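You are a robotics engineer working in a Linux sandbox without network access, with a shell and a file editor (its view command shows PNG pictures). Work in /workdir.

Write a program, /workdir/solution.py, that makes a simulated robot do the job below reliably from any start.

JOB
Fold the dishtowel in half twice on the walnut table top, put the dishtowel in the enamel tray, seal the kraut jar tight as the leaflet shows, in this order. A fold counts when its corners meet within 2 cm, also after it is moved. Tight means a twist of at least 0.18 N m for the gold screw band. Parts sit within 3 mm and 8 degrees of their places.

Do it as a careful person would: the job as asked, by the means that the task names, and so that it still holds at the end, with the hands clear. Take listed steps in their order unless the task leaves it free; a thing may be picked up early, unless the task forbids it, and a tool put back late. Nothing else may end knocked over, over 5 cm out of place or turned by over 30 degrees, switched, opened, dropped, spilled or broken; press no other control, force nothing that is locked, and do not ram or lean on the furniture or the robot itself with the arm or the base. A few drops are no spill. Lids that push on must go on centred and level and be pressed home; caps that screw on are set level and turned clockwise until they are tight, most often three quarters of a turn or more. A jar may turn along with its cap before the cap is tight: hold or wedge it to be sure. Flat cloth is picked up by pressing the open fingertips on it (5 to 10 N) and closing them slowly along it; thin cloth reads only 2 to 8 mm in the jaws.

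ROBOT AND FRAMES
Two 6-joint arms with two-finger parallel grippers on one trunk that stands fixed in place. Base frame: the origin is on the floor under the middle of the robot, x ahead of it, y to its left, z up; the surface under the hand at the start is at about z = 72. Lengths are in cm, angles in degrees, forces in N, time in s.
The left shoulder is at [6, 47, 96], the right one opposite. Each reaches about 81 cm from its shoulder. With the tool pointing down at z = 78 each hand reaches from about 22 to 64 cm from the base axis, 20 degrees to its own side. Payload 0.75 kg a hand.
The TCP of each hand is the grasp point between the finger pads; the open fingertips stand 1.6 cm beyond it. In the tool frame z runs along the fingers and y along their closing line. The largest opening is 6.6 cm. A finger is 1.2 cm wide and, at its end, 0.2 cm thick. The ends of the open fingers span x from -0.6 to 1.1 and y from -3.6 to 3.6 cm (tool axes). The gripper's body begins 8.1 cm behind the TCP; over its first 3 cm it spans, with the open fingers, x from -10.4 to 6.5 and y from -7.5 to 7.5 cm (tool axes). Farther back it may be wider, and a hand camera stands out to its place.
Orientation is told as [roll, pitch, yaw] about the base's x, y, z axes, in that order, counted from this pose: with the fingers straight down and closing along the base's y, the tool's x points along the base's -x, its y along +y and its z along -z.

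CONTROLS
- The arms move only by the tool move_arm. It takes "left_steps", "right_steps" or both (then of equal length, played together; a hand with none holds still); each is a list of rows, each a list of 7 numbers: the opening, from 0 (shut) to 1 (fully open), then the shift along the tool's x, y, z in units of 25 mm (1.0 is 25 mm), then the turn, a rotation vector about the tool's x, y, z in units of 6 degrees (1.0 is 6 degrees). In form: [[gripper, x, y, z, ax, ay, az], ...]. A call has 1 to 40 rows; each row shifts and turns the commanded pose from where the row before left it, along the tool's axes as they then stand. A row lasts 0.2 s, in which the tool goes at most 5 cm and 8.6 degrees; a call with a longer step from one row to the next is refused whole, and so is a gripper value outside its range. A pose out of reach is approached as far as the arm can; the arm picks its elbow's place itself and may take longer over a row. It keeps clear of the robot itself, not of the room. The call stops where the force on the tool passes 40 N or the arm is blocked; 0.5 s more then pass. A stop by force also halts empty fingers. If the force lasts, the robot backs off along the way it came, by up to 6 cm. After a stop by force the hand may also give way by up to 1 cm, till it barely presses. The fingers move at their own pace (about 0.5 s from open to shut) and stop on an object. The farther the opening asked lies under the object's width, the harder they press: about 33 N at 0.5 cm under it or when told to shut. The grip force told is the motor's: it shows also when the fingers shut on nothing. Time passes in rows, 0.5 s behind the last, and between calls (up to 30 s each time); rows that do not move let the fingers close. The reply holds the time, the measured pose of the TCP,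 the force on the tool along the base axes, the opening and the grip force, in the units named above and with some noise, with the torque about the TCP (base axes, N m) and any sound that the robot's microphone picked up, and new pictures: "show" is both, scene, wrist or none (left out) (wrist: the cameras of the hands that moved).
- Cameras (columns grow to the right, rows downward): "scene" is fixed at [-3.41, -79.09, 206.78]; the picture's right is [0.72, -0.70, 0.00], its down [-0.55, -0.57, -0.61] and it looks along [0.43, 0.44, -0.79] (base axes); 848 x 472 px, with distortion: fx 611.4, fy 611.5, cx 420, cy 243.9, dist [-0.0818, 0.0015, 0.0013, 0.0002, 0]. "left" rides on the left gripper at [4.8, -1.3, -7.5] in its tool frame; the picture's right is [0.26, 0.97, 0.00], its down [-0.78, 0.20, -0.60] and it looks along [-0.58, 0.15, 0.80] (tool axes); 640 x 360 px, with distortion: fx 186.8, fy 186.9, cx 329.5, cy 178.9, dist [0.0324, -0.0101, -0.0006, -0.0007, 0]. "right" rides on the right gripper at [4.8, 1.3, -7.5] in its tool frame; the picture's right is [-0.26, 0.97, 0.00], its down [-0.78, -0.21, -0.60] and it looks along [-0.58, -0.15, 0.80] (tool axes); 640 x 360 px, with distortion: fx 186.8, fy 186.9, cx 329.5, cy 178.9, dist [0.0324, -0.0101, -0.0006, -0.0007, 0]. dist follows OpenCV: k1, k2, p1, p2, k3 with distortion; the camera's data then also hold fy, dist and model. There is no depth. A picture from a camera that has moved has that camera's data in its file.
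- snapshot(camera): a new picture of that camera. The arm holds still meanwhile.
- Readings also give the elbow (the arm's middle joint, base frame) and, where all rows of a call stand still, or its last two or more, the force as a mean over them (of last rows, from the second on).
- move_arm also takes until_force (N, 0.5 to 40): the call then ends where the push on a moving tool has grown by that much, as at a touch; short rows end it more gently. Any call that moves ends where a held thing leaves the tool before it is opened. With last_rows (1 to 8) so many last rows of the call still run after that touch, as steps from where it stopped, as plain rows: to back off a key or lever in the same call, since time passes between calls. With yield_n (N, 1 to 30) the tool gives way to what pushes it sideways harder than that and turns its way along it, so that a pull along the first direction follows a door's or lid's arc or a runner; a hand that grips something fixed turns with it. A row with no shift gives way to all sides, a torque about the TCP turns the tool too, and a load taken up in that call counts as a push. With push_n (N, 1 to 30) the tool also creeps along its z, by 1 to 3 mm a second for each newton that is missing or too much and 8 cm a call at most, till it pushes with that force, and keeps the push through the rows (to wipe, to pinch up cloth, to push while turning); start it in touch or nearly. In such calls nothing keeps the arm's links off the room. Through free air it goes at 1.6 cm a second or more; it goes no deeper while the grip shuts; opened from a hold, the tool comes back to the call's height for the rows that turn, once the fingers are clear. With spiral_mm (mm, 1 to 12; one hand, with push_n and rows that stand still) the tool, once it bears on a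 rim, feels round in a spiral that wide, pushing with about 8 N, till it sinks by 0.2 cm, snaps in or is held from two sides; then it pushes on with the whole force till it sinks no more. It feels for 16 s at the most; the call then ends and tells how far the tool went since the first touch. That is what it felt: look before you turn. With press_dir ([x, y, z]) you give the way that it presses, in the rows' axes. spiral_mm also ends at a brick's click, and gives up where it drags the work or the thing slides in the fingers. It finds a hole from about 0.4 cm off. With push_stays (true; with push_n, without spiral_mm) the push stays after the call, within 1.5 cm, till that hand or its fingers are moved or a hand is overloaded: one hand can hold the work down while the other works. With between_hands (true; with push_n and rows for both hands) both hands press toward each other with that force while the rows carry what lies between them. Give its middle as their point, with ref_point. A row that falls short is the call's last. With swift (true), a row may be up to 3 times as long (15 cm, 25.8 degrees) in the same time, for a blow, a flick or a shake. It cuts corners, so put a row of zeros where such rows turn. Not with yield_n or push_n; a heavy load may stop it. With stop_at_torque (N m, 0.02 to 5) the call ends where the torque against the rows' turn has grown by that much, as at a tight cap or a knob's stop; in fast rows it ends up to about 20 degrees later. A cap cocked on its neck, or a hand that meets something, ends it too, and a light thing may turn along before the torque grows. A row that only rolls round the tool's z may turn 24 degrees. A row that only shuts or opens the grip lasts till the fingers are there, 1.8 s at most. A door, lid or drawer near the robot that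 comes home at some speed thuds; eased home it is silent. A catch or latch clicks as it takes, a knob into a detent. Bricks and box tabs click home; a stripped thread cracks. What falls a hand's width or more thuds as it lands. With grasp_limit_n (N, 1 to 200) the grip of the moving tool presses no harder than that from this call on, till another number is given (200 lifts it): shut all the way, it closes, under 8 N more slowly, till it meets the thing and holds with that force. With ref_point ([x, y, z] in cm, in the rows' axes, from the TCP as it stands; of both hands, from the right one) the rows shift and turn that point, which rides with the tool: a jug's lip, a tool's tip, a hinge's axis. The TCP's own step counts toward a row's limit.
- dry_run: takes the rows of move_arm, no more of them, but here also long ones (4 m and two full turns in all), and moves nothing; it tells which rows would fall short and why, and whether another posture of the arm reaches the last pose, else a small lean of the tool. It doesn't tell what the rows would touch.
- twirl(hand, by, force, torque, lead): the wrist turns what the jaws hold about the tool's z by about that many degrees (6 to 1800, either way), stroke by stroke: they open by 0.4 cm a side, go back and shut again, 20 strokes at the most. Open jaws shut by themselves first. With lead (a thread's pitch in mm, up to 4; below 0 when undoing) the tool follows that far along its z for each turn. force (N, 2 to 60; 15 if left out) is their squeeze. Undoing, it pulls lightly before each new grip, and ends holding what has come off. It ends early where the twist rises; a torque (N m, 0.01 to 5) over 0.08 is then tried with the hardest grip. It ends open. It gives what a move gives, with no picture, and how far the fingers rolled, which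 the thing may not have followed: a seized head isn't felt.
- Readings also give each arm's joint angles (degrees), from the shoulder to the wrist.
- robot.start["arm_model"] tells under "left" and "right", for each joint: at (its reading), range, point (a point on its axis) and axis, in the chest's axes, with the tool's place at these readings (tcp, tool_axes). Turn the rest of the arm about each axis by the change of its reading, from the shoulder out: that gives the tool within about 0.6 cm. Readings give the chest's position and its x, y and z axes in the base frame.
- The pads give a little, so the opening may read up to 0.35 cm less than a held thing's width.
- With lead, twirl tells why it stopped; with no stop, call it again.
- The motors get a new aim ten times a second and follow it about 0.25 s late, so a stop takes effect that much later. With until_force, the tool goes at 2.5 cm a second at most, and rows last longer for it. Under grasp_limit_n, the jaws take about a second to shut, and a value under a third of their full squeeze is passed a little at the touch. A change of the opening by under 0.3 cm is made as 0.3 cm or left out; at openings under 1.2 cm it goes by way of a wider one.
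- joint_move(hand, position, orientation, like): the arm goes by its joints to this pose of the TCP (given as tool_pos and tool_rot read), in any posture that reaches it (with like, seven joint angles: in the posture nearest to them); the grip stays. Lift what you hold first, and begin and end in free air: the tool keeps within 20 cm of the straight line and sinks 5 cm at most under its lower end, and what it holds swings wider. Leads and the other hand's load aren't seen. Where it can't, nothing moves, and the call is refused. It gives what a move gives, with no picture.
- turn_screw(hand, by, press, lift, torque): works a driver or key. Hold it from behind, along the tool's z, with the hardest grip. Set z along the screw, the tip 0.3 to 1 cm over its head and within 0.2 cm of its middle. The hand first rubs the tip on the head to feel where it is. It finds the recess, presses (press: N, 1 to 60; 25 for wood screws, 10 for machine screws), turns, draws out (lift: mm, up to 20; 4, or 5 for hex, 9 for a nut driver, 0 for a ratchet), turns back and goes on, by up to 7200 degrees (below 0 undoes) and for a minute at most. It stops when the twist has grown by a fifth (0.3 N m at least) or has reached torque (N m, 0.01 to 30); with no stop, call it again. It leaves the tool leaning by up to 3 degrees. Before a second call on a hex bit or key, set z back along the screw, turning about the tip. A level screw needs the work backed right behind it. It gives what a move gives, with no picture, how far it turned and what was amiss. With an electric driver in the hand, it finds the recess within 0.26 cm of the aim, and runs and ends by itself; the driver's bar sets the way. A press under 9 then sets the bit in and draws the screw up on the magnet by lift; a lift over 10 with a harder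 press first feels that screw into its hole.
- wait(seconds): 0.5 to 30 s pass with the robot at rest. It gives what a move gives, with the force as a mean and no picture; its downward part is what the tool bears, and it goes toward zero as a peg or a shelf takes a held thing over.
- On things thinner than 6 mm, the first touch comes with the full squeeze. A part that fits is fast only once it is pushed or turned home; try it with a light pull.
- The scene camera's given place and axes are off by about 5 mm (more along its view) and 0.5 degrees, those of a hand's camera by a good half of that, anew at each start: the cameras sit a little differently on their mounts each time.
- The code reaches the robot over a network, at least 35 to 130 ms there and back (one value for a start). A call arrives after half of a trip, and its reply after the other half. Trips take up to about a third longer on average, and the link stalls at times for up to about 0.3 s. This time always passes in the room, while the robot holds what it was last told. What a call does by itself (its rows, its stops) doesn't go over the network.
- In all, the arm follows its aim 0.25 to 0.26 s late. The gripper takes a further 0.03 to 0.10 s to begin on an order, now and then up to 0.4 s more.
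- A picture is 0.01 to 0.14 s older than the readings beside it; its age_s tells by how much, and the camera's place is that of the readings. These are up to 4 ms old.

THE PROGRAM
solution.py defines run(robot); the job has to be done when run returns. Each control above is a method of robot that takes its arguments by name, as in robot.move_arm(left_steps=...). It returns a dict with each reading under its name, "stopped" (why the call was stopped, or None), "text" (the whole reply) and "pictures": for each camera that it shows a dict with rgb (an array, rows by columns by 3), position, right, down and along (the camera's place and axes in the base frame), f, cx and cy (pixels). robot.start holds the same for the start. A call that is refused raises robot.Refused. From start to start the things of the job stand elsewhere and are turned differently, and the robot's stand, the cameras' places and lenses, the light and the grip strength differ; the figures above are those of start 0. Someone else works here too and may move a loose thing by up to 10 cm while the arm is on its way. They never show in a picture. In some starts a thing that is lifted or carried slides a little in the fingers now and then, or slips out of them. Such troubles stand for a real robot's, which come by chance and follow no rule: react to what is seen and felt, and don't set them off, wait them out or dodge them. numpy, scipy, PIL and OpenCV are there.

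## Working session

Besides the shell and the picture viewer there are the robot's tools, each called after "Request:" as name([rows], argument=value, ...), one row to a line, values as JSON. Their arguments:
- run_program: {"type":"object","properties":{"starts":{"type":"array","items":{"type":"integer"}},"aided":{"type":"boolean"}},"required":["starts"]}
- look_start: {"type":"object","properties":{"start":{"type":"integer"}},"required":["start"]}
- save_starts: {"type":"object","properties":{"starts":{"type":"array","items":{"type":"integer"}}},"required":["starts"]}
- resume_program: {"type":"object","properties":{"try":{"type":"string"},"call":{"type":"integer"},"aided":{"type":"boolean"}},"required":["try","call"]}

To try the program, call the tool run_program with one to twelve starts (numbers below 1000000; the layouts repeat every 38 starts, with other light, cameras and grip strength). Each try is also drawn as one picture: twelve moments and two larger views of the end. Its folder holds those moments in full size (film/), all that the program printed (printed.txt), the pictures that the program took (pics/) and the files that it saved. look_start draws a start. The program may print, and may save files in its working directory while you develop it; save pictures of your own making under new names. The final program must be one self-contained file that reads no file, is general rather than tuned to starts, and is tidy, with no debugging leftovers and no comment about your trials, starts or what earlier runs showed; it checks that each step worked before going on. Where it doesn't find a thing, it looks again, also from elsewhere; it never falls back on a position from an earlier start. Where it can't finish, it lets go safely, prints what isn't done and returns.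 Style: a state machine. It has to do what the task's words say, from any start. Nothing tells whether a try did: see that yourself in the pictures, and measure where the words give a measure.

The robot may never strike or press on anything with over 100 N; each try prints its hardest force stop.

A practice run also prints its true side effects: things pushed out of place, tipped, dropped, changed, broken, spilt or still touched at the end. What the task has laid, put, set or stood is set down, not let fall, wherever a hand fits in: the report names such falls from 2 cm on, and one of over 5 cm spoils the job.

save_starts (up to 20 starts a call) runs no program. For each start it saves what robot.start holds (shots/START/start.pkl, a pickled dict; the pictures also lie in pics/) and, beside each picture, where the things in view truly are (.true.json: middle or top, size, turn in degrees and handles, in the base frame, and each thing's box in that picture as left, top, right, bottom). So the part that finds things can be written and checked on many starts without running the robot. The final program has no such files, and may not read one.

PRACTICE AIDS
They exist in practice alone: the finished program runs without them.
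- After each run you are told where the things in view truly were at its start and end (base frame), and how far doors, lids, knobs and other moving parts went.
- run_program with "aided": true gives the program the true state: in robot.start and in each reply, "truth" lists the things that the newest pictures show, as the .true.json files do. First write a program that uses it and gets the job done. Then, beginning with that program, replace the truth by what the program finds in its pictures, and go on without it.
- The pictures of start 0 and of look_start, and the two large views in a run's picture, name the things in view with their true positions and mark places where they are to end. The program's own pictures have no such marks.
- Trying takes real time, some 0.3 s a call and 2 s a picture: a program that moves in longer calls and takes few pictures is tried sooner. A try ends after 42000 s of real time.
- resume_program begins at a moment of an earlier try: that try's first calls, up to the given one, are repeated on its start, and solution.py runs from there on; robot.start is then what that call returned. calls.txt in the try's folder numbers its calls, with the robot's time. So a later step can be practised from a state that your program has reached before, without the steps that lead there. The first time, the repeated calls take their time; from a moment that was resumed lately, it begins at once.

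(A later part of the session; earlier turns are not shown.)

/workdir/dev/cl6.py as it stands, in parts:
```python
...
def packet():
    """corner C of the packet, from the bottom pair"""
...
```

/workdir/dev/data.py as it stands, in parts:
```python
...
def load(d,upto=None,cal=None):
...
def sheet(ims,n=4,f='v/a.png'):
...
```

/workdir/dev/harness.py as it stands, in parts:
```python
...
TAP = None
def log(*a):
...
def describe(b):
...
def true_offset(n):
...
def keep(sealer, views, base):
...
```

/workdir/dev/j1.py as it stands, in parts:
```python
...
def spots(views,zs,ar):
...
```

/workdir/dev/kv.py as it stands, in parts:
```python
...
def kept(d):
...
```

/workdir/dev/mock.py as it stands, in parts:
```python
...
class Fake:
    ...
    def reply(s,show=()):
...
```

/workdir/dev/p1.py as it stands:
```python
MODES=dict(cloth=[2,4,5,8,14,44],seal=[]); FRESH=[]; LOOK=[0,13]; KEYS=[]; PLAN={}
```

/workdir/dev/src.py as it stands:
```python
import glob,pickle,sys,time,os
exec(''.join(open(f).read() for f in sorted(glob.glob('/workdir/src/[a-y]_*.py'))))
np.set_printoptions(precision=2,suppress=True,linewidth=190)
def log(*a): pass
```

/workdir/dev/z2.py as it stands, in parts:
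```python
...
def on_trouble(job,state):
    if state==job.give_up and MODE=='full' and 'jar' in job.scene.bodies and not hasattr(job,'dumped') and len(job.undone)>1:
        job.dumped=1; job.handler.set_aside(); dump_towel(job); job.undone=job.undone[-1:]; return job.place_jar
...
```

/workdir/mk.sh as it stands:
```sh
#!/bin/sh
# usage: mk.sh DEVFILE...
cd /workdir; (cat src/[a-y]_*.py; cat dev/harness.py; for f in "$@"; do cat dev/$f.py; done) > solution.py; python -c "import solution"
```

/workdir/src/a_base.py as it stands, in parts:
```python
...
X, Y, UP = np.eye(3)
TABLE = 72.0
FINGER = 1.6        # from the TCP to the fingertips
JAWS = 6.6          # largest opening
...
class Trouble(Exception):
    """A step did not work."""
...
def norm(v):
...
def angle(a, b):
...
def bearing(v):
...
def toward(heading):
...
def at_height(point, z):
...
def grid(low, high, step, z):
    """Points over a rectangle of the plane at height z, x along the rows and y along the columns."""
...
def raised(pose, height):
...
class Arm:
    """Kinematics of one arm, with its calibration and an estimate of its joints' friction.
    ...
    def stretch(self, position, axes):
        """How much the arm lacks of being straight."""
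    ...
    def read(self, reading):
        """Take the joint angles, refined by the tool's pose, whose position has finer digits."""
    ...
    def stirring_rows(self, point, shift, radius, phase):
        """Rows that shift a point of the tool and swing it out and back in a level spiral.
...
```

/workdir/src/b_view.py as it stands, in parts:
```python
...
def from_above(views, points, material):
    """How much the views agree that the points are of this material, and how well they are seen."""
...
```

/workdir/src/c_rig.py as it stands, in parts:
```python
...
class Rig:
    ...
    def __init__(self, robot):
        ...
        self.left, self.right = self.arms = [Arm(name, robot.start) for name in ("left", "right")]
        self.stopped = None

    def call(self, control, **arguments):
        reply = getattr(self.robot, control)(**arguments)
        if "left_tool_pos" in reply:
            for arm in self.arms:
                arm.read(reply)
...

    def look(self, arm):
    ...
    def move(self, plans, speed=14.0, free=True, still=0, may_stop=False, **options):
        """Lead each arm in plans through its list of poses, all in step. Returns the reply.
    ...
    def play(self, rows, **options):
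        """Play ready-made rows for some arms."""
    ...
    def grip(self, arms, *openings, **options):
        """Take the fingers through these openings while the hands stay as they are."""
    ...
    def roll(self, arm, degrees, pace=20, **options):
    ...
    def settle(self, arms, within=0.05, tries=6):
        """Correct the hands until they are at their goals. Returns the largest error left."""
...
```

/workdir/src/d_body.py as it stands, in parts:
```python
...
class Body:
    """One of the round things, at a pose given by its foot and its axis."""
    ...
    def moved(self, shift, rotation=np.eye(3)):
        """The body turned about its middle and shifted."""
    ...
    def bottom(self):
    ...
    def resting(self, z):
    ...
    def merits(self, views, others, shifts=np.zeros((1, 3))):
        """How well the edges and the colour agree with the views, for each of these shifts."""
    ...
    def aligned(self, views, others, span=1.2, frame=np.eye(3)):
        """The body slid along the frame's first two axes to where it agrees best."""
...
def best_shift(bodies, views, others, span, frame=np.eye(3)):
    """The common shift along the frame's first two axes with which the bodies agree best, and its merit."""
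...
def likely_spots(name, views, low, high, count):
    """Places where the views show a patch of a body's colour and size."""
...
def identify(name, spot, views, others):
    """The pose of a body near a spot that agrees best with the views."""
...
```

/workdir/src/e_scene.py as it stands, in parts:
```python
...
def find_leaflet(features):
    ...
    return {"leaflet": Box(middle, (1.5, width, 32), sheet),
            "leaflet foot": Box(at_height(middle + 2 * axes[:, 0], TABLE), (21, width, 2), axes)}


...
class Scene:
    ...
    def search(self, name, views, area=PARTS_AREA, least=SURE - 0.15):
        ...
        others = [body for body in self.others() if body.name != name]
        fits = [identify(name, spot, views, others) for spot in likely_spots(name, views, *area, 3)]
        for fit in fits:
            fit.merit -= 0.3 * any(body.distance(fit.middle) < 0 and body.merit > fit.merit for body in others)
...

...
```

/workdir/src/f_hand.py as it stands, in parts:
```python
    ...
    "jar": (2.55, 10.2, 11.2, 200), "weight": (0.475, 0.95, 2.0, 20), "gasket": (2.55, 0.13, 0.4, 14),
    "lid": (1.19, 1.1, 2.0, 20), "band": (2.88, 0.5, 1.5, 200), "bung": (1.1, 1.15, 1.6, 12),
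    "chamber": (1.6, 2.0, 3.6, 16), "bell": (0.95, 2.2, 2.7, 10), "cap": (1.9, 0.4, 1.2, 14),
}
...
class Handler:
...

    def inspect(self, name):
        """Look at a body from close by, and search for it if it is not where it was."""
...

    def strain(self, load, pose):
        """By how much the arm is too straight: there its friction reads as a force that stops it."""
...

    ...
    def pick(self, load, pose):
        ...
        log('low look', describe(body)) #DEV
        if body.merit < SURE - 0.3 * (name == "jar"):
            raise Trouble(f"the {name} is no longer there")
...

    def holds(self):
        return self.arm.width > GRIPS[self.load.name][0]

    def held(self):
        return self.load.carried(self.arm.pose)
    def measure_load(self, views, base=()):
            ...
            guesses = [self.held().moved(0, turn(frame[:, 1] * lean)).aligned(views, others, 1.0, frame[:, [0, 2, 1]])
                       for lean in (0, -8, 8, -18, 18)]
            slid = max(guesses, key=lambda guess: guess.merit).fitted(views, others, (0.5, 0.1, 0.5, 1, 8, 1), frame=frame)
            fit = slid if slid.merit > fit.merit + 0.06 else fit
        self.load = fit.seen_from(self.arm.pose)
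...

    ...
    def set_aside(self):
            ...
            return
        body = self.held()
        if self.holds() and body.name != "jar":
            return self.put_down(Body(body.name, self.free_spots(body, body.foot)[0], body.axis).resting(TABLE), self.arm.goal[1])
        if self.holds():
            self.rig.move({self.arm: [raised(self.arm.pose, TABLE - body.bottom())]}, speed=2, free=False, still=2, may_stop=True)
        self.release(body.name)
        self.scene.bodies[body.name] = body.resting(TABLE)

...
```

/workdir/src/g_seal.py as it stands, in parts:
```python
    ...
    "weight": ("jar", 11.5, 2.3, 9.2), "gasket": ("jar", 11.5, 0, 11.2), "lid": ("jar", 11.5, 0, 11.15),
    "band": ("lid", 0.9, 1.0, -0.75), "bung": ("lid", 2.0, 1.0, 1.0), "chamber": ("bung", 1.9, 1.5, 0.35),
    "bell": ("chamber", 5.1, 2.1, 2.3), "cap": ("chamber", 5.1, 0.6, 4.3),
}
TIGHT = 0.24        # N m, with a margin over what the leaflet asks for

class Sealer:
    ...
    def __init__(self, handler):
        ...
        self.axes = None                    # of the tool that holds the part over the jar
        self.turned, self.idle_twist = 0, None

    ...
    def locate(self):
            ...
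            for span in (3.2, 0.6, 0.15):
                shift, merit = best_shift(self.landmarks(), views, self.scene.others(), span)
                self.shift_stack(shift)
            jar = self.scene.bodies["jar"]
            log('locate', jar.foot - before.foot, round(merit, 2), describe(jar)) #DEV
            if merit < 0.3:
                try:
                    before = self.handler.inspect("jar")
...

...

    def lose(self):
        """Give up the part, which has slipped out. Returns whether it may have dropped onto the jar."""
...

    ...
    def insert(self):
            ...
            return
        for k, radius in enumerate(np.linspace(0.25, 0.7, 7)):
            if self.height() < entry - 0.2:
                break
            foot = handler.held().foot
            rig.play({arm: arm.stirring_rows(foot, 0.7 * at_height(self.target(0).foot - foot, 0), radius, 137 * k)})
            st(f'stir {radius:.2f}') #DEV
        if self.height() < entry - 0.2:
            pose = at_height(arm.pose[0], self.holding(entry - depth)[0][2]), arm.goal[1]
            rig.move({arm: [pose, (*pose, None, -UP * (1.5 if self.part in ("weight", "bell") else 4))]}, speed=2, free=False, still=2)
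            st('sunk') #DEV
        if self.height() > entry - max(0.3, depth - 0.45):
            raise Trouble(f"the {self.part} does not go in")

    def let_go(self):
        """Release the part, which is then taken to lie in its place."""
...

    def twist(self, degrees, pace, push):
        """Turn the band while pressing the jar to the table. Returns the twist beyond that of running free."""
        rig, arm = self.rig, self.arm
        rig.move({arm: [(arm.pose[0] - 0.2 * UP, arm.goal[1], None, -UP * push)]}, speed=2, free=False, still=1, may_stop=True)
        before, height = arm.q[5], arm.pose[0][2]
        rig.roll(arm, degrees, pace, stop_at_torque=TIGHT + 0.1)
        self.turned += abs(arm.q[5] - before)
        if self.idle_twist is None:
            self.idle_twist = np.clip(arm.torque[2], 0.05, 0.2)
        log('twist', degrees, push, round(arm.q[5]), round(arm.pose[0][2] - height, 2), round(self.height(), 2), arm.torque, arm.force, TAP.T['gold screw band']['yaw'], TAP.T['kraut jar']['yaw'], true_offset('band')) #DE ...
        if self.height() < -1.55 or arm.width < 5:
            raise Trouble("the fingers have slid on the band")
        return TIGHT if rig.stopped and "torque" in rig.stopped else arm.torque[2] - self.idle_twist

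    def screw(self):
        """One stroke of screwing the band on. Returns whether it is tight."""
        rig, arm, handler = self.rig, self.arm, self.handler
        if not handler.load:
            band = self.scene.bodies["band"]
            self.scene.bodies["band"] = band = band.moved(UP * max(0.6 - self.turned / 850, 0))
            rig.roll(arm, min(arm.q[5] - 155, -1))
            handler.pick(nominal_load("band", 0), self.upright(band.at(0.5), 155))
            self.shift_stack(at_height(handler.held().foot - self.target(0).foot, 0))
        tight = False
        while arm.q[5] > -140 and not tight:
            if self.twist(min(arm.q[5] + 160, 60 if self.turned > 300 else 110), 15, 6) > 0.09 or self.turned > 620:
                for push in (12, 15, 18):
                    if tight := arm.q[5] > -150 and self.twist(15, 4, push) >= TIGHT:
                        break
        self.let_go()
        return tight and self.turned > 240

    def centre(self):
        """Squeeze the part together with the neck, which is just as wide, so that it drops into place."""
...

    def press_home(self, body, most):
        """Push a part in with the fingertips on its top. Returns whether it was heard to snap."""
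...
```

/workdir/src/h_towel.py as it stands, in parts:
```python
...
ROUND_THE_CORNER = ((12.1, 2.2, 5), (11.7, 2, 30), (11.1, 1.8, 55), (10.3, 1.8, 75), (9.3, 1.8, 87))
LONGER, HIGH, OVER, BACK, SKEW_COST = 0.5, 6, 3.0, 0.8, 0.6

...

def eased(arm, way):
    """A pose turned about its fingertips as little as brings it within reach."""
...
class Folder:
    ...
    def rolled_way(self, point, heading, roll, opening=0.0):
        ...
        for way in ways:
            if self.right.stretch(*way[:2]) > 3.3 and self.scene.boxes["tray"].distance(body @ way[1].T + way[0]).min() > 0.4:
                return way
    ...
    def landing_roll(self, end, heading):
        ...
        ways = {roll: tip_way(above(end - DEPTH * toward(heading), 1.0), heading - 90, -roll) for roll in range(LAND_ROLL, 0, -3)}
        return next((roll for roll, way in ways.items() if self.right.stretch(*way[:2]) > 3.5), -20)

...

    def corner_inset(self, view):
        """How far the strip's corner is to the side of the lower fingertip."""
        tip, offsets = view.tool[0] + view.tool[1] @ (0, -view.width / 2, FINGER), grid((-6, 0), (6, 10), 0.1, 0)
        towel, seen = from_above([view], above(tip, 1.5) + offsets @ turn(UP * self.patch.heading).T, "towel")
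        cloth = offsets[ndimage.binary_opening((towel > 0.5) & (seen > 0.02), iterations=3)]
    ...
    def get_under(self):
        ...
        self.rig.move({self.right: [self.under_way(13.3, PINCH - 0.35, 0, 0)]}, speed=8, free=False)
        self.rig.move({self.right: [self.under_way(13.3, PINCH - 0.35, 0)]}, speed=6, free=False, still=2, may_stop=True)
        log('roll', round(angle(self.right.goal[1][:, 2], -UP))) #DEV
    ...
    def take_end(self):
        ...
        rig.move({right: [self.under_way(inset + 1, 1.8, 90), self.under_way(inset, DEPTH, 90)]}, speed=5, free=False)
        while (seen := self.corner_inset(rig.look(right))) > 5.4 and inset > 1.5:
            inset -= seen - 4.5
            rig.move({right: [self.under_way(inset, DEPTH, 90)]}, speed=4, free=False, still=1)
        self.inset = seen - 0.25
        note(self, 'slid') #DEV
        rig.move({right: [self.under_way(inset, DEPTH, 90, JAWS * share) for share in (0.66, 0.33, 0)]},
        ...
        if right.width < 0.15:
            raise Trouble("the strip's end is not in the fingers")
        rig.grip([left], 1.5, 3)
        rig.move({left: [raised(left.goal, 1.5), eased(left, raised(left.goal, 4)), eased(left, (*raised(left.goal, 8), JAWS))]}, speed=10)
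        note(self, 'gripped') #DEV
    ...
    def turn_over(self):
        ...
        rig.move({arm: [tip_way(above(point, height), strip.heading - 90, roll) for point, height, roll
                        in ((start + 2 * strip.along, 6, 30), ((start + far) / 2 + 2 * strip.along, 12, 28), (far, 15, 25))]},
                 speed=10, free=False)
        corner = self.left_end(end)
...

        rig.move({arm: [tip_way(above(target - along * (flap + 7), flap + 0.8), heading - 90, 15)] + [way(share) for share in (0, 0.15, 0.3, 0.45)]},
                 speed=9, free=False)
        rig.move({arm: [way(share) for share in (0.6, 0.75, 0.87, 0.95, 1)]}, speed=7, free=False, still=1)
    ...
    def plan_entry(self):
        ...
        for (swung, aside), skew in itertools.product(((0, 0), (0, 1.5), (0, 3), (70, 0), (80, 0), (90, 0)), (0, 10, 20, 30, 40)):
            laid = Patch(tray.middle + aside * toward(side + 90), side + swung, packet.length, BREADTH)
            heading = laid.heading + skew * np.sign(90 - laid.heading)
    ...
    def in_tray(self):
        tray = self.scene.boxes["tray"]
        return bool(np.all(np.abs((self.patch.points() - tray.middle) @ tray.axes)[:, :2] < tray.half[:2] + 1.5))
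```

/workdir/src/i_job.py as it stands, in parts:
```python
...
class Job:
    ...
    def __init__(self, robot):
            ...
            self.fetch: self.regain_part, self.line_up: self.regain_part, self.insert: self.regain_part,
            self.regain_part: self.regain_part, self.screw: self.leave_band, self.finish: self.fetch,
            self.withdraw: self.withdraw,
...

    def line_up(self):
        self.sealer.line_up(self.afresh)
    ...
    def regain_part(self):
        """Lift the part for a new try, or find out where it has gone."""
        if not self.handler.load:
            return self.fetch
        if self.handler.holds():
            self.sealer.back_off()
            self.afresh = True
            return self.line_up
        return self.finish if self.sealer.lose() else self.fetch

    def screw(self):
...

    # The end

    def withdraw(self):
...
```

```bash
cd /workdir; cp -r src /tmp/src_035; python3 - <<'E'
import re
def sub(f,a,b,n=1):
    p='/workdir/src/'+f; s=open(p).read(); assert s.count(a)>=1,(f,a); assert n==0 or s.count(a)==n,(f,a,s.count(a)); open(p,'w').write(s.replace(a,b))
# rig
sub('c_rig.py','        self.stopped = None\n','        self.stopped, self.snaps = None, 0\n')
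sub('c_rig.py','''(**arguments)
        if "left_tool_pos"''','''(**arguments)
        self.snaps += any(sound in str(reply.get("heard")) for sound in ("snap", "click"))
        if "left_tool_pos"''')
# scene
sub('e_scene.py','Box(at_height(middle + 2 * axes[:, 0], TABLE), (21, width, 2), axes)','Box(at_height(middle + 12 * axes[:, 0], TABLE), (41, width, 2), axes)')
sub('e_scene.py','''        fits = [identify(name, spot, views, others) for spot in likely_spots(name, views, *area, 3)]
''','''        spots = [spot for spot in likely_spots(name, views, *area, 6) if self.boxes["leaflet foot"].distance(at_height(spot, TABLE)) > -0.9]
        fits = [identify(name, spot, views, others) for spot in spots[:3]]
''')
# handler
sub('f_hand.py','"band": (2.88, 0.5, 1.5, 200)','"band": (2.88, 0.8, 1.5, 200)')
s=open('/workdir/src/f_hand.py').read(); a=s.index('    def inspect('); b=s.index('    def strain(')
s=s[:a]+'''    def look_for(self, name, distance, span):
        """Search two views of the place where a body was. Returns whether it is within the span of there."""
        spot, poses = self.scene.bodies[name].middle, []
        for spin in (60, -15):
            with contextlib.suppress(Trouble):
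                poses.append(self.viewpoint(self.arm, spot, distance, 22, bearing(spot - self.arm.shoulder) + spin))
        views = [self.travel(self.arm, pose, JAWS, look=True) for pose in poses]
        return bool(views) and self.scene.search(name, views, (spot - span, spot + span), SURE)

    def inspect(self, name):
        """Look at a body from close by, and search for it if it is not where it was."""
        bodies = self.scene.bodies
        for attempt in range(2):
            if last := bodies.get(name):
                if self.look_for(name, 16, 8) or self.look_for(name, 25, 20):
                    if norm(bodies[name].middle - last.middle) > 3:
                        self.look_for(name, 16, 8)
                    return bodies[name]
                del bodies[name]
            if attempt or not self.scene.search(name, self.overview(OVERVIEW + FARTHER), WHOLE_AREA):
                raise Trouble(f"the {name} is not to be found")

'''+s[b:]
open('/workdir/src/f_hand.py','w').write(s)
sub('f_hand.py','if body.merit < SURE - 0.3 * (name == "jar"):','if body.merit < (0.15 if name == "jar" else 0.35):')
sub('f_hand.py','''    def holds(self):
        return''','''    def holds(self):
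        if self.rig.stopped:        # a stop halts the fingers too
            self.rig.grip([self.arm], 0, 0)
        return''')
sub('f_hand.py','for lean in (0, -8, 8, -18, 18)]','for lean in (0, -6, 6)]')
sub('f_hand.py','(0.5, 0.1, 0.5, 1, 8, 1), frame=frame)','(0.5, 0.1, 0.5, 1, 3, 1), frame=frame)')
sub('f_hand.py','slid.merit > fit.merit + 0.06 else','slid.merit > fit.merit + 0.06 + 0.01 * angle(slid.axis, fit.axis) else')
sub('f_hand.py','''        body = self.held()
        if self.holds() and body.name != "jar":
            return self.put_down(Body(body.name, self.free_spots(body, body.foot)[0], body.axis).resting(TABLE), self.arm.goal[1])
        if self.holds():
            self.rig.move({self.arm: [raised(self.arm.pose, TABLE - body.bottom())]}, speed=2, free=False, still=2, may_stop=True)
''','''        body, jar = self.held(), self.scene.bodies.get("jar")
        if self.holds() and body.name == "jar":
            self.rig.move({self.arm: [raised(self.arm.pose, TABLE - body.bottom())]}, speed=2, free=False, still=2, may_stop=True)
        elif self.holds() and not (jar and norm((body.foot - jar.foot)[:2]) < 1):
            return self.put_down(Body(body.name, self.free_spots(body, body.foot)[0], body.axis).resting(TABLE), self.arm.goal[1])
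''')
# sealer
sub('g_seal.py','"band": ("lid", 0.9, 1.0, -0.75), "bung": ("lid", 2.0, 1.0, 1.0)','"band": ("lid", 0.9, 1.2, -0.75), "bung": ("lid", 2.0, 0.6, 1.0)')
sub('g_seal.py','TIGHT = 0.24 ','''SHOWN = {"gasket": 0.6, "lid": 0.42, "band": 0.5, "bung": 0.45}     # merit from which a part counts as seen on the jar
TIGHT = 0.24 ''')
sub('g_seal.py','self.turned, self.idle_twist = 0, None','self.turned, self.idle_twist, self.snug = 0, None, False')
sub('g_seal.py','''                shift, merit = best_shift(self.landmarks(), views, self.scene.others(), span)
                self.shift_stack(shift)
            jar = self.scene.bodies["jar"]
''','''                self.shift_stack(best_shift(self.landmarks(), views, self.scene.others(), span)[0])
            jar = self.scene.bodies["jar"]
            merit = jar.merits(views, self.scene.others())[0]
''')
sub('g_seal.py','            if merit < 0.3:\n','            if merit < 0.35:\n')
s=open('/workdir/src/g_seal.py').read()
a=s.index('    def lose('); b=s.index('    def line_up('); s=s[:a]+s[b:]
a=s.index('        for k, radius in enumerate(np.linspace(0.25, 0.7, 7)):'); b=s.index('    def let_go(')
s=s[:a]+'''        for k, radius in enumerate(np.linspace(0.25, 0.7, 7)):
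            if self.height() < entry - 0.2:
                pose = at_height(arm.pose[0], self.holding(entry - depth)[0][2]), arm.goal[1]
                rig.move({arm: [pose, (*pose, None, -UP * (1.5 if self.part in ("weight", "bell") else 3))]}, speed=2, free=False, still=2)
                st('sunk') #DEV
                if self.height() < entry - depth / 2:
                    return
            foot = handler.held().foot
            rig.play({arm: arm.stirring_rows(foot, 0.7 * at_height(self.target(0).foot - foot, 0), radius, 137 * k)})
            st(f'stir {radius:.2f}') #DEV
        raise Trouble(f"the {self.part} does not go in")

'''+s[b:]
a=s.index('    def twist('); b=s.index('    def centre(')
s=s[:a]+'''    def twist(self, degrees, pace, push):
        """Turn the band while pressing the jar to the table. Returns the twist beyond that of running free."""
        rig, arm = self.rig, self.arm
        rig.move({arm: [(arm.pose[0] - 0.2 * UP, arm.goal[1], None, -UP * push)]}, speed=2, free=False, still=1, may_stop=True)
        before, height = arm.q[5], arm.pose[0][2]
        rig.roll(arm, degrees, pace, stop_at_torque=TIGHT + 0.1)
        self.turned += abs(arm.q[5] - before)
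        if self.idle_twist is None:
            self.idle_twist = np.clip(arm.torque[2], 0.05, 0.15)
        log('twist', round(degrees), push, round(arm.q[5]), round(arm.pose[0][2] - height, 2), round(self.height(), 2), arm.torque[2], arm.force[2], TAP.T['gold screw band']['yaw'], TAP.T['kraut jar']['yaw'], true_offset('band')) #DEV
        if arm.pose[0][2] - FINGER < self.scene.bodies["jar"].at(9.85)[2] or arm.width < 5:
            raise Trouble("the fingers have slid off the band")
        return TIGHT if rig.stopped and "torque" in rig.stopped else arm.torque[2] - self.idle_twist

    def screw(self):
        """One stroke of screwing the band on, or of tightening it once it is snug. Returns whether it is tight."""
        rig, arm, handler = self.rig, self.arm, self.handler
        if not handler.load:
            self.scene.bodies["band"] = band = self.scene.bodies["band"].moved(UP * max(0.6 - self.turned / 850, 0))
            rig.roll(arm, min(arm.q[5] - 155, -1))
            handler.pick(nominal_load("band", 0), self.upright(band.at(GRIPS["band"][1]), 155))
            self.shift_stack(at_height(handler.held().foot - self.target(0).foot, 0))
        tight = self.snug and any(self.twist(15, 4, push) >= TIGHT for push in (11, 15, 18))
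        self.snug = False
        while arm.q[5] > -140 and not (tight or self.snug):
            self.snug = self.twist(min(arm.q[5] + 160, 60 if self.turned > 300 else 110), 15, 6) > 0.09 or self.turned > 620
        self.let_go()
        if self.turned > 1500:
            raise Trouble("the band does not get tight")
        return tight and self.turned > 240

'''+s[b:]
a=s.index('    def press_home('); 
s=s[:a]+'''    def press_home(self, body, push):
        """Push a part in with the fingertips on its top, or on the tube inside the chamber."""
        rig, arm = self.rig, self.arm
        height, opening = (4.5, 0.0) if body.name == "chamber" else (body.height, 1.1)
        pose = self.upright(body.at(height), 60)
        home = at_height(pose[0], self.target(SEATS[body.name][3]).at(height + FINGER - 0.3)[2]), pose[1]
        rig.move({arm: [(*raised(pose, 3), opening), raised(pose, 1.2)]}, speed=8, still=1)
        rig.settle([arm], 0.08, 3)
        rig.move({arm: [pose, (*home, None, -UP * push)]}, speed=3, free=False, still=3, may_stop=True)
        log('push', push, arm.pose[0] - home[0], arm.force, true_offset(self.part)) #DEV
        rig.move({arm: [(arm.pose[0], pose[1]), raised(pose, 3)]}, speed=6, free=False, may_stop=True)

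    def examine(self):
        """The part as it is seen to lie on the jar, and how far that is from its place."""
        views, others = self.locate(), []
        if self.part != "weight":
            views, others = views + [self.side_view()], self.scene.others()
        keep(self, views[-2:], self.scene.bodies[SEATS[self.part][0]]) #DEV
        place = self.target(SEATS[self.part][3])
        body = place.aligned(views[:2], others, 1.0).aligned(views, others, 0.6, np.eye(3)[:, [2, 0, 1]])
        body = body.fitted(views, others, (0.2, 0.2, 0.2, 3, 3, 3))
        log('examined', body.middle - place.middle, describe(body), true_offset(self.part)) #DEV
        return body, body.middle - place.middle

    def finish(self):
        """Check that the part is in its place, and help it there if it is not."""
        name, bodies, snaps = self.part, self.scene.bodies, self.rig.snaps
        least = SHOWN.get(name, 0.3) * (1 if name in bodies else 0.75)
        bodies.setdefault(name, self.target(SEATS[name][3]))
        for attempt, push in enumerate((22, 28, 30, None)):
            body, off = self.examine()
            if body.merit < least:
                del bodies[name]
                raise Trouble(f"the {name} is not on the jar")
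            placed = norm(off[:2]) < (0.4 if name == "bell" else 0.25) and abs(off[2]) < 0.35 and body.lean < 7
            pressed = {"bung": attempt > 0, "cap": self.rig.snaps > snaps or attempt > 2}.get(name, True)
            if name == "weight" or (placed and pressed):
                if name != "weight":
                    bodies[name] = body if name == "chamber" else Body(name, body.foot - UP * off[2])
                return self.stack.append(name)
            bodies[name] = body
            if push and name in ("gasket", "lid"):
                self.centre()
            elif push and name in ("bung", "chamber", "cap") and norm(off[:2]) < 0.6 and body.lean < 25:
                self.press_home(body, push)
            else:
                break
        raise Trouble(f"the {name} does not sit right")
'''
open('/workdir/src/g_seal.py','w').write(s)
# job
sub('i_job.py','''        if not self.handler.load:
            return self.fetch
        if self.handler.holds():
            self.sealer.back_off()
            self.afresh = True
            return self.line_up
        return self.finish if self.sealer.lose() else self.fetch
''','''        if self.handler.load and self.handler.holds():
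            self.sealer.back_off()
            self.afresh = True
            return self.line_up
        self.handler.set_aside()
        return self.fetch if self.sealer.part in self.scene.bodies else self.finish
''')
sub('i_job.py','self.finish: self.fetch,','self.finish: self.redo_part,')
sub('i_job.py','''    # The end
''','''    def redo_part(self):
        """Go on screwing a band that is on the jar; take any other part anew."""
        return self.screw if self.sealer.part == "band" and "band" in self.scene.bodies else self.fetch

    # The end
''')
# towel
sub('h_towel.py','LONGER, HIGH, OVER, BACK, SKEW_COST = 0.5,','LONGER, HIGH, OVER, BACK, SKEW_COST = 0.75,')
sub('h_towel.py','PINCH - 0.35, 0)]}, speed=6, free=False, still=2','PINCH - 0.35, 0)]}, speed=3, free=False, still=2')
E
python3 dev/tl.py 035 corner,slid,gripped,dragged,landed,STOP 2>&1 | grep -v "^$" | cut -c1-220 | head -70
```

```text
== 0 STATE cached
37 corn [-1.4  4.9]
37 slid [2.  0.8] (21.4,6.4) (19.4,6.4) (-19.1,7.0,0.9) (-18.3,7.1,0.8)
40 grip [2.  0.8] (21.6,6.3) (19.6,6.2) (-19.3,6.7,1.3) (-18.5,6.9,1.4)
42 drag (0.8,0.1) (-0.8,-0.1) (-33.0,-0.9) (-32.6,-0.8) max 37.4 z [0.1, 0.1, 16.1, 15.7] w0.23
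46 land (0.8,0.1) (-0.8,-0.2) (-0.8,-0.3) (-0.4,-0.5) max 3.0 z [0.1, 0.1, 2.6, 1.0] w0.23
71 grip 5.07
73 STOP stopped in row 14 (left hand): the held thing left the tool; the commanded pose is now the measured one
85 grip 5.05
106 grip 0.89
134 grip 5.03
182 grip 2.23
212 grip 5.62
247 grip 5.62
273 grip 1.62
402 STOP stopped in row 8 (left hand): the force on the tool passed its limit at 62 N
   <run_path>.Trouble: the bung does not go in
   <run_path>.Trouble: a move was cut short: stopped in row 8 (left hand): the force on the tool passed its limit
== 1 STATE cached
21 grip 3.08
50 corn [-1.7  4.6]
50 slid [1.6 0.7] (21.3,6.4) (19.7,6.2) (-19.3,6.5,0.8) (-18.6,6.5,0.7)
53 grip [1.5 0.6] (21.1,6.6) (19.7,6.2) (-19.5,6.0,1.5) (-18.9,6.1,1.4)
55 drag (0.6,0.3) (-0.6,-0.3) (-32.8,-1.0) (-32.0,-0.8) max 37.2 z [0.2, 0.1, 16.5, 16.4] w0.22
59 land (0.6,0.2) (-0.6,-0.2) (-1.8,-0.4) (-0.2,-0.2) max 4.8 z [0.1, 0.1, 4.2, 2.2] w0.22
85 grip 5.08
105 grip 0.88
133 grip 4.95
161 grip 2.3
193 grip 5.71
238 grip 5.63
268 grip 1.71
282 grip 1.64
384 SHOR left hand  row 2 (row 2: the arm would meet the robot's body; short by 0.5 cm and 0.0 degrees)
== 2 STATE cached
19 corn [-1.2  5.4]
19 slid [1.8 1. ] (21.5,6.6) (19.8,5.9) (-18.9,7.0,0.4) (-17.9,7.3)
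22 grip [1.8 1.1] (21.6,6.6) (19.9,5.9) (-19.5,5.9,0.9) (-18.5,6.4,1.1)
24 drag (0.7,0.3) (-0.7,-0.3) (-33.2,-0.0) (-32.9,0.3) max 37.2 z [0.2, 0.1, 15.6, 15.3] w0.24
28 land (0.7,0.3) (-0.7,-0.3) (-0.1,-0.4) (-0.2,-0.3) max 2.2 z [0.1, 0.1, 2.0, 1.0] w0.27
== 3 STATE cached
26 corn [-1.5  4.7]
26 slid [1.7 0.7] (21.2,6.1) (19.5,5.8) (-19.4,6.6,0.8) (-18.7,6.7,0.6)
29 grip [1.7 0.7] (21.2,6.0) (19.5,5.8) (-19.6,6.4,1.3) (-18.9,6.6,1.3)
31 drag (0.7,0.2) (-0.7,-0.2) (-33.3,-0.9) (-33.1,-0.8) max 37.6 z [0.1, 0.1, 16.2, 15.8] w0.24
35 land (0.7,0.1) (-0.7,-0.1) (-3.1,-2.0) (-0.3,-0.9) max 6.4 z [0.1, 0.1, 4.8, 2.0] w0.26
63 grip 5.02
83 grip 0.88
97 grip 0.86
136 grip 4.94
166 grip 2.3
196 grip 5.63
226 grip 5.63
247 grip 5.65
261 grip 5.63
275 grip 5.65
289 grip 5.65
303 grip 5.65
309 STOP stopped in row 9 (left hand): the force on the tool passed its limit at 57 N
== 4 STATE cached
18 corn [-1.3  4.7]
18 slid [2.3 0.6] (21.5,6.4) (19.2,6.5) (-19.2,6.7,0.5) (-18.6,6.8,0.5)
21 grip [2.  0.6] (21.3,6.5) (19.3,6.5) (-19.3,6.5,0.9) (-18.8,6.7,1.2)
23 drag (0.8,0.1) (-0.8,-0.2) (-33.3,-1.7) (-33.1,-1.6) max 37.5 z [0.1, 0.1, 15.7, 15.6] w0.25
27 land (0.8,0.1) (-0.8,-0.1) (-2.3,-0.9) (-0.3,-0.6) max 5.0 z [0.1, 0.1, 3.9, 2.6] w0.25
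== 5 STATE cached
14 STOP stopped in row 2 (right hand): the force on the tool passed its limit at 44 N
18 corn [-0.9  6.2]
20 corn [-0.9  6.1]
22 corn [-1.1  4.6]
```

```bash
cd /workdir; OMP_NUM_THREADS=1 python3 - <<'E'
import os,pickle,sys,re
exec(open('/workdir/dev/data.py').read())
for s in (0,1,2,3,4,5,7,8,11,14,44):
    D=f'/workdir/runs/035_start{s}'; L=pickle.load(open(D+'/log.pkl','rb')); K={k[1]:k for k in pickle.load(open(D+'/kept.pkl','rb')) if len(k)==5}
    a=Arm('right',L[0][2]); a.offsets,a.sag,a.mount=pickle.load(open(D+'/cal.pkl','rb'))[1]
    c=K['slid'][0]; across=toward(K['slid'][2][1]+90); tips=[]
    for i in (c,c+1):
        a.read(L[i][2]); p,r=a.pose; tips.append(p+r@(0,-a.width/2,FINGER))
    seen=float(re.findall(r'[-\d.]+',[l for l in open(D+'/log.txt') if '] corner' in l][-1].split('corner')[1])[1])
    C=K['gripped'][3]; true=((C[1]+C[2])/2-tips[1])@across
    print(s,'seen',seen,'moved',round((tips[1]-tips[0])@across,2),'true after',round(true,2),'diff',round(true-seen,2))
    del L
E
```

```text
Traceback (most recent call last):
  File "<stdin>", line 8, in <module>
  File "<string>", line 201, in read
KeyError: 'right_tool_rot'
```

```bash
cd /workdir; OMP_NUM_THREADS=1 python3 - <<'E'
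import os,pickle,sys,re
exec(open('/workdir/dev/data.py').read())
for s in (0,1,2,3,4,5,7,8,11,14,44):
    D=f'/workdir/runs/035_start{s}'; L=pickle.load(open(D+'/log.pkl','rb')); K={k[1]:k for k in pickle.load(open(D+'/kept.pkl','rb')) if len(k)==5}
    a=Arm('right',L[0][2]); a.offsets,a.sag,a.mount=pickle.load(open(D+'/cal.pkl','rb'))[1]
    c=K['slid'][0]; across=toward(K['slid'][2][1]+90); tips=[]
    for i in (c-1,c+1):
        a.read(L[i][2]); p,r=a.pose; tips.append(p+r@(0,-a.width/2,FINGER))
    seen=float(re.findall(r'[-\d.]+',[l for l in open(D+'/log.txt') if '] corner' in l][-1].split('corner')[1])[1])
    C=K['gripped'][3]; true=((C[1]+C[2])/2-tips[1])@across; C=K['slid'][3]; t0=((C[1]+C[2])/2-tips[0])@across
    print(s,'seen',seen,'true before',round(t0,2),'moved',round((tips[1]-tips[0])@across,2),'true after',round(true,2),'diff',round(true-seen,2))
    del L
E
```

```text
0 seen 4.9 true before 5.24 moved 0.0 true after 4.99 diff 0.09
1 seen 4.6 true before 4.6 moved -0.02 true after 4.16 diff -0.44
2 seen 5.4 true before 5.33 moved -0.21 true after 4.54 diff -0.86
3 seen 4.7 true before 4.89 moved -0.01 true after 4.75 diff 0.05
4 seen 4.7 true before 4.85 moved 0.07 true after 4.63 diff -0.07
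5 seen 4.6 true before 4.2 moved 0.91 true after 2.89 diff -1.71
7 seen 5.0 true before 5.19 moved -0.01 true after 5.05 diff 0.05
8 seen 5.0 true before 5.99 moved 0.22 true after 5.37 diff 0.37
11 seen 4.9 true before 5.03 moved -0.04 true after 5.02 diff 0.12
14 seen 5.3 true before 5.25 moved 0.01 true after 5.15 diff -0.15
44 seen 4.8 true before 4.68 moved -0.1 true after 4.64 diff -0.16
```

```bash
cd /workdir; cat > dev/ed.py <<'E'
def sub(f,a,b,n=1):
    p='/workdir/src/'+f; s=open(p).read(); assert s.count(a)>=1,(f,a); assert n==0 or s.count(a)==n,(f,a,s.count(a)); open(p,'w').write(s.replace(a,b))
def between(f,a,b,new):
    p='/workdir/src/'+f; s=open(p).read(); i=s.index(a); j=s.index(b,i) if b else len(s); open(p,'w').write(s[:i]+new+s[j:])
E
python3 - <<'E'
exec(open('/workdir/dev/ed.py').read())
sub('h_towel.py','if self.right.stretch(*way[:2]) > 3.3 and','if self.right.stretch(*way[:2]) > 4.2 and')
sub('h_towel.py','if self.right.stretch(*way[:2]) > 3.5), -20)','if self.right.stretch(*way[:2]) > 4.2), -20)')
sub('h_towel.py','''(far, 15, 25))]},
                 speed=10, free=False)''','''(far, 15, 25))]}, speed=10)''')
sub('h_towel.py','''for share in (0, 0.15, 0.3, 0.45)]},
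                 speed=9, free=False)''','''for share in (0, 0.15, 0.3, 0.45)]},
                 speed=9)''')
sub('h_towel.py','''def eased(arm, way):''','''def lower_tip(arm):
    """Where the lower fingertip of a hand is that is rolled over to its left."""
    position, axes = arm.pose
    return position + axes @ (0, -arm.width / 2, FINGER)


def eased(arm, way):''')
sub('h_towel.py','''    def corner_inset(self, view):
        """How far the strip's corner is to the side of the lower fingertip."""
        tip, offsets = view.tool[0] + view.tool[1] @ (0, -view.width / 2, FINGER), grid((-6, 0), (6, 10), 0.1, 0)
        towel, seen = from_above([view], above(tip, 1.5) + offsets''','''    def corner_inset(self):
        """How far the strip's corner is to the side of the lower fingertip."""
        view, offsets = self.rig.look(self.right), grid((-6, 0), (6, 10), 0.1, 0)
        towel, seen = from_above([view], above(lower_tip(self.right), 1.5) + offsets''')
sub('h_towel.py','self.corner_inset(rig.look(right))','self.corner_inset()')
sub('h_towel.py','        self.inset = seen - 0.25\n','        corner = lower_tip(right) + self.patch.across * (seen - 0.2)\n')
sub('h_towel.py','''            raise Trouble("the strip's end is not in the fingers")
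''','''            raise Trouble("the strip's end is not in the fingers")
        self.inset = (corner - lower_tip(right)) @ self.patch.across
''')
E
cat dev/mockj.py | head -70; sed -i 's/len(job.undone)>1:/TASKS[3]!=job.undone[0] and len(job.sealer.stack)==1 and job.sealer.axes is None:/' dev/z2.py; grep -h "Not done" runs/035*/printed.txt
```

```text
import sys; argv=sys.argv[:]; sys.argv=sys.argv[:1]
from mock import *
real=Fake.move_arm
def move_arm(s,show=None,**k):
    L=s.arms[0]; cloth=not s.hold and 'left_steps' in k and k['left_steps'][-1][0]<.002
    if cloth:
        b=S.TAP.rig.left; tip=b.goal[0]+b.goal[1][:,2]; cloth=min(x.distance(tip) for x in s.bodies.values())>1 or S.TAP.job.sealer.centring
    if cloth: k['left_steps']=[[.045]+r[1:] for r in k['left_steps']]
    r=real(s,show,**k)
    if 'stop_at_torque' in k and S.TAP.job.sealer.turned>480: r['stopped']='torque'
    if 'left_steps' in k and len(S.TAP.job.sealer.stack)==8 and S.TAP.rig.left.push[2]<-9: r['heard']='snap'
    return r
Fake.move_arm=move_arm; Sealer.centring=False
S.note=lambda f,tag,v=None:S.log(tag); S.true_left=lambda f,c,h:c
S.towel_edge=lambda v,a,b,*k:(level(a),unit(level(b-a)))
Patch.fitted=Patch.placed=lambda s,*a:s; Folder.corner_inset=lambda s,v:4.8
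def find(f,v): C=S.corners(); f.patch=Patch(C.mean(0),bearing(C[0]-C[1]+C[3]-C[2]),LENGTH,WIDTH)
Folder.find=find; S.print=lambda *a,**k:print(*a,**k) if k else None
S.MODES={argv[2]:range(99)} if len(argv)>2 and argv[2] in('cloth','seal') else {}; S.PLAN={}
def cached(job):
    sc=S.cached_calibration(job.rig)[0]; job.scene.boxes=sc.boxes; F.scene=job.scene; job.scene.near_edge=F.T[NAMES['table']]['top'][0]-34.5; return job.find_parts
Job.survey=cached
for n in eval(argv[1]):
    F=setup(n%38); S.START=n; S.LOGF=open(f'/tmp/mock{n}.txt','w'); S.TAP=S.Tap(F); t=time.time()
    try: S.experiment(S.TAP); o='ok' if len(S.TAP.job.undone)<=(S.MODE=='cloth') else 'UNDONE'
    except Exception as e: S.log(traceback.format_exc()); o=repr(e)
    S.LOGF.close(); L=open(f'/tmp/mock{n}.txt').read(); g=lambda k:[l.split(k,1)[1].strip()[:60] for l in L.split('\n') if '] '+k in l]
    print(n,o,'t%.0f calls %d pics %d cpu %.0f'%(F.t,len(S.TAP.log),F.pics,time.time()-t),'jar',F.bodies['jar'].foot[:2].round(),'bad',len(F.bad),F.bad[0][:2] if F.bad else '','picks',L.count('at grasp'),*g('clearing'),'|',*g('plan'),'|',*g('tray'),set(g('TROUBLE')) or '',flush=True)
Not done: seal the jar
Not done: seal the jar
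Not done: seal the jar
Not done: seal the jar
Not done: seal the jar
Not done: seal the jar
Not done: seal the jar
Not done: seal the jar
Not done: seal the jar
Not done: seal the jar
```

```bash
cd /workdir; grep -n "File\|Trouble" runs/035_start0/log.txt | cut -c1-120 | tail -22; cat runs/035_start0/printed.txt | cut -c1-100 | head -12; grep -n "fitted" runs/035_start0/log.txt | cut -c1-120
```

```text
259:  File "solution.py", line 2144, in run
261:  File "solution.py", line 2293, in insert
264:  File "solution.py", line 1518, in insert
265:    raise Trouble(f"the {self.part} does not go in")
266:<run_path>.Trouble: the bung does not go in
271:  File "solution.py", line 2391, in run
274:  File "solution.py", line 2451, in experiment
277:  File "solution.py", line 2152, in run
279:  File "solution.py", line 2428, in on_trouble
282:  File "solution.py", line 1289, in set_aside
285:  File "solution.py", line 1276, in put_down
288:  File "solution.py", line 1130, in travel
291:  File "solution.py", line 649, in move_and_look
294:  File "solution.py", line 645, in move
295:    raise Trouble("a move was cut short: " + self.stopped)
296:<run_path>.Trouble: a move was cut short: stopped in row 8 (left hand): the force on the tool passed its limit at 62
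jar: a move was cut short: stopped in row 14 (left hand): the held thing left the tool; the commande
insert: the bung does not go in
insert: the bung does not go in
insert: the bung does not go in
insert: the bung does not go in
insert: the bung does not go in
insert: the bung does not go in
e readings are from after the stop); the commanded pose is now the measured one

31:[48 t139] fitted [ 37.68 -22.25] 90 19.4 14.0 corners at [9.7  6.69] [[30.8, -11.7, 72.2], [30.1, -32.3, 73.5], [45.1
35:[51 t148] fitted [ 40.12 -16.8 ] 118 19.3 14.2 corners at [10.16  6.29] [[29.3, -10.1, 72.2], [37.4, -29.1, 73.4], [5
44:[64 t180] fitted [ 65.32 -43.36] 134 20.0 14.0 corners at [9.96 7.05] [[52.6, -40.3, 72.6], [65.8, -54.7, 74.1], [75.
```

```bash
cd /workdir; OMP_NUM_THREADS=1 python3 - <<'E'
import os,pickle,sys,re
exec(open('/workdir/dev/data.py').read())
for s in (0,1,2,3,4,5,7,8,11,14,44):
    D=f'/workdir/runs/035_start{s}'; K=[k for k in pickle.load(open(D+'/kept.pkl','rb')) if len(k)==5 and k[1]=='fitted'][-1]
    tray=Tray(*pickle.load(open(f'/workdir/dev/cal/{s}.v2','rb'))[2]); p=Patch(*K[2])
    print(s,tray.middle.round(1),round(bearing(tray.axes[:,0])),np.abs((p.points()-tray.middle)@tray.axes).max(0)[:2].round(1),np.abs((K[4]-tray.middle)@tray.axes).max(0)[:2].round(1),K[4][:,2].round(1).tolist(), re.findall(r'\] tray (.*)',open(D+'/log.txt').read()))
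E
grep -n "STATE\|TROUBLE" runs/035_start0/log.txt | head -20
```

```text
0 [ 62.5 -41.5  72. ] -24 [15.3 10.8] [13.5 10.7] [72.6, 74.1, 75.6, 72.7] ['136 34 -18 36']
1 [ 59.  -40.5  72. ] -2 [10.4 11.1] [11.2 10.9] [74.4, 74.9, 73.6, 72.7] ['88 31 5 38']
2 [ 50.  -46.5  72. ] 16 [ 9.5 11.7] [ 9.3 10.7] [72.6, 74.1, 75.2, 72.6] ['106 32 5 42']
3 [ 50.5 -33.5  72. ] -6 [11.4 12.2] [11.1 11.3] [75.8, 75.5, 73.1, 72.7] ['84 32 -1 42']
4 [ 53.5 -38.   72. ] 0 [11.5 11.3] [10.5 10.9] [72.6, 73.5, 73.8, 73.0] ['90 31 3 42']
5 [ 55.5 -38.   72. ] -4 [11.2 10.9] [10.  10.6] [73.3, 73.0, 72.7, 72.5] ['86 32 2 42']
7 [ 50.5 -39.   72. ] -26 [13.8  9.9] [13.  10.9] [72.6, 73.2, 74.4, 72.7] ['134 32 -41 42']
8 [ 52.5 -47.   72. ] 6 [10.3 11.4] [10.9 11.1] [72.6, 73.4, 74.2, 72.7] ['96 32 1 42']
11 [ 54.  -41.5  72. ] 26 [10.7 10.8] [11.3 10.8] [72.6, 73.6, 73.8, 72.8] ['116 31 5 42']
14 [ 54. -38.  72.] -26 [13.7 10.8] [13.3 10.9] [72.6, 73.6, 75.0, 73.4] ['134 33 -30 42']
44 [ 44.  -43.5  72. ] 10 [ 9.7 10.9] [ 8.7 10.6] [72.7, 73.5, 73.9, 74.2] ['100 32 0 42']
1:[0 t0] STATE cached
2:[0 t0] STATE parts
12:[9 t24] STATE look_for_towel
13:[17 t57] STATE find_towel
14:[17 t57] STATE make_room
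16:[17 t57] STATE fold_once
19:[31 t100] STATE take_end
24:[40 t116] STATE fold_again
29:[47 t137] STATE check_packet
32:[48 t139] STATE stage_packet
36:[51 t148] STATE lay_in_tray
41:[62 t173] STATE check_tray
45:[65 t183] STATE jar
53:[73 t203] TROUBLE jar a move was cut short: stopped in row 14 (left hand): the held thing left the tool; the commanded pose is now the measured one
54:[73 t203] STATE jar
62:[91 t232] STATE locate_jar
64:[95 t240] STATE fetch
70:[108 t266] STATE line_up
74:[114 t273] STATE insert
79:[120 t282] STATE finish
```

```bash
cd /workdir; ls runs/035_start0 runs/035_start0/film | head -40; OMP_NUM_THREADS=1 python3 - <<'E'
import os,pickle,sys,re
exec(open('/workdir/dev/data.py').read())
ims=[]
for s in (0,1,3,7,14,11):
    D=f'/workdir/runs/035_start{s}'; K=[k for k in pickle.load(open(D+'/kept.pkl','rb')) if len(k)==5 and k[1]=='fitted'][-1]
    arms,views,T=load(D,K[0]+1); v=views[-1]; im=v.rgb[::-1,::-1,::-1][:,100:540].copy(); cv2.putText(im,str(s),(4,20),0,.7,(0,255,255),2); ims.append(im)
sheet(ims,3)
E
```

```text
runs/035_start0:
cal.pkl
calls.txt
film
film.png
kept.pkl
log.pkl
log.txt
pics
printed.txt
solution.py

runs/035_start0/film:
00_0s.png
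01_37s.png
02_75s.png
03_109s.png
04_139s.png
05_197s.png
06_246s.png
07_342s.png
08_424s.png
09_530s.png
10_729s.png
11_800s.png
```

View /workdir/v/a.png

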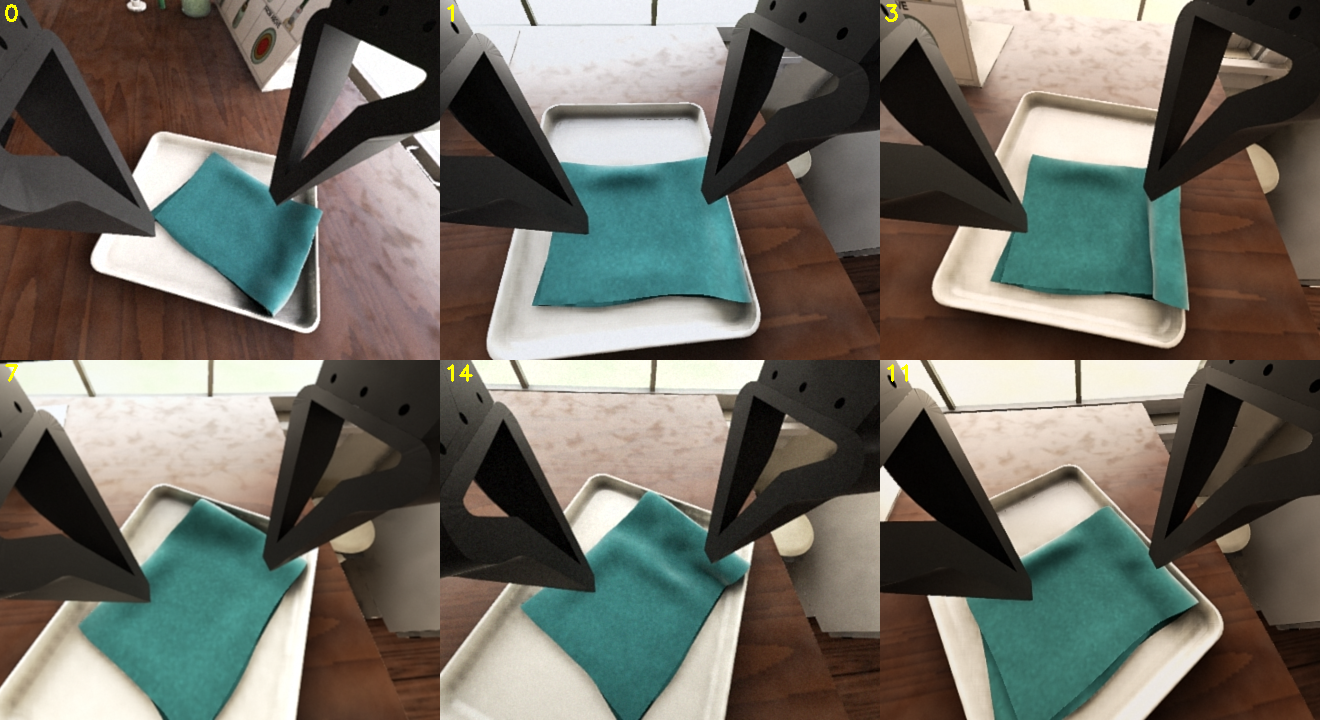

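```bash
cd /workdir; python3 - <<'E'
exec(open('/workdir/dev/ed.py').read())
sub('h_towel.py','laid = Patch(tray.middle + aside * toward(side + 90), side + swung, packet.length, BREADTH)','laid = Patch(tray.middle + aside * toward(side + 90) + 2 * bool(swung) * toward(side + swung), side + swung, packet.length, BREADTH)')
sub('h_towel.py','tray.half[:2] + 1.5))','tray.half[:2] + 2.5))')
E
sed -i 's/Folder.corner_inset=lambda s,v:4.8/Folder.corner_inset=lambda s:4.8/' dev/mockj.py
echo "MODES=dict(cloth=[2,5,8,14],seal=[3,7]); FRESH=[]; LOOK=[13]; KEYS=[]; PLAN={}" > dev/p1.py; ./mk.sh z2 p1; cd dev; OMP_NUM_THREADS=1 timeout 500 python3 mockj.py "[0,1,11,7,29]" 2>&1 | cut -c1-260
```

```text
0 UNDONE t393 calls 174 pics 91 cpu 11 jar [41. 12.] bad 0  picks 1 | [-2.  2.] [0, 0] [38.5  -6.18] 90 3.3 8 | 136 32 -20 38 {'locate_jar the jar does not keep its place'}
1 UNDONE t425 calls 188 pics 96 cpu 8 jar [36.  6.] bad 0  picks 2 chamber 0.5 | [-2.  0.] [0, 0] [37.   -7.18] 90 1.8 8 | 87 32 0 42 {'locate_jar the jar does not keep its place'}
11 UNDONE t442 calls 199 pics 101 cpu 12 jar [35.  7.] bad 0  picks 3 chamber 0.3 bung 0.7 | [0. 0.] [0, 0] [32.5  -5.18] 90 4.0 2 | 116 32 0 42 {'locate_jar the jar does not keep its place'}
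7 UNDONE t386 calls 171 pics 91 cpu 9 jar [42. 13.] bad 0  picks 1 | [0. 0.] [0, 0] [32.5  -2.88] 90 2.3 11 | 133 30 -40 36 {'locate_jar the jar does not keep its place'}
29 UNDONE t439 calls 199 pics 101 cpu 11 jar [41. 16.] bad 0  picks 3 chamber 0.0 bung 0.1 | [0. 0.] [0, 0] [31.    4.82] 90 3.2 32 | 80 31 40 10 {'locate_jar the jar does not keep its place'}
```

```bash
cd /workdir/dev; grep -n "merit\|best_shift\|fitted\|aligned" mock.py | cut -c1-220
```

```text
52:def same(b,*a,**k): b.merit=1.; return b
53:Body.fitted=Body.aligned=same; S.best_shift=lambda *a,**k:(np.zeros(3),1.)
```

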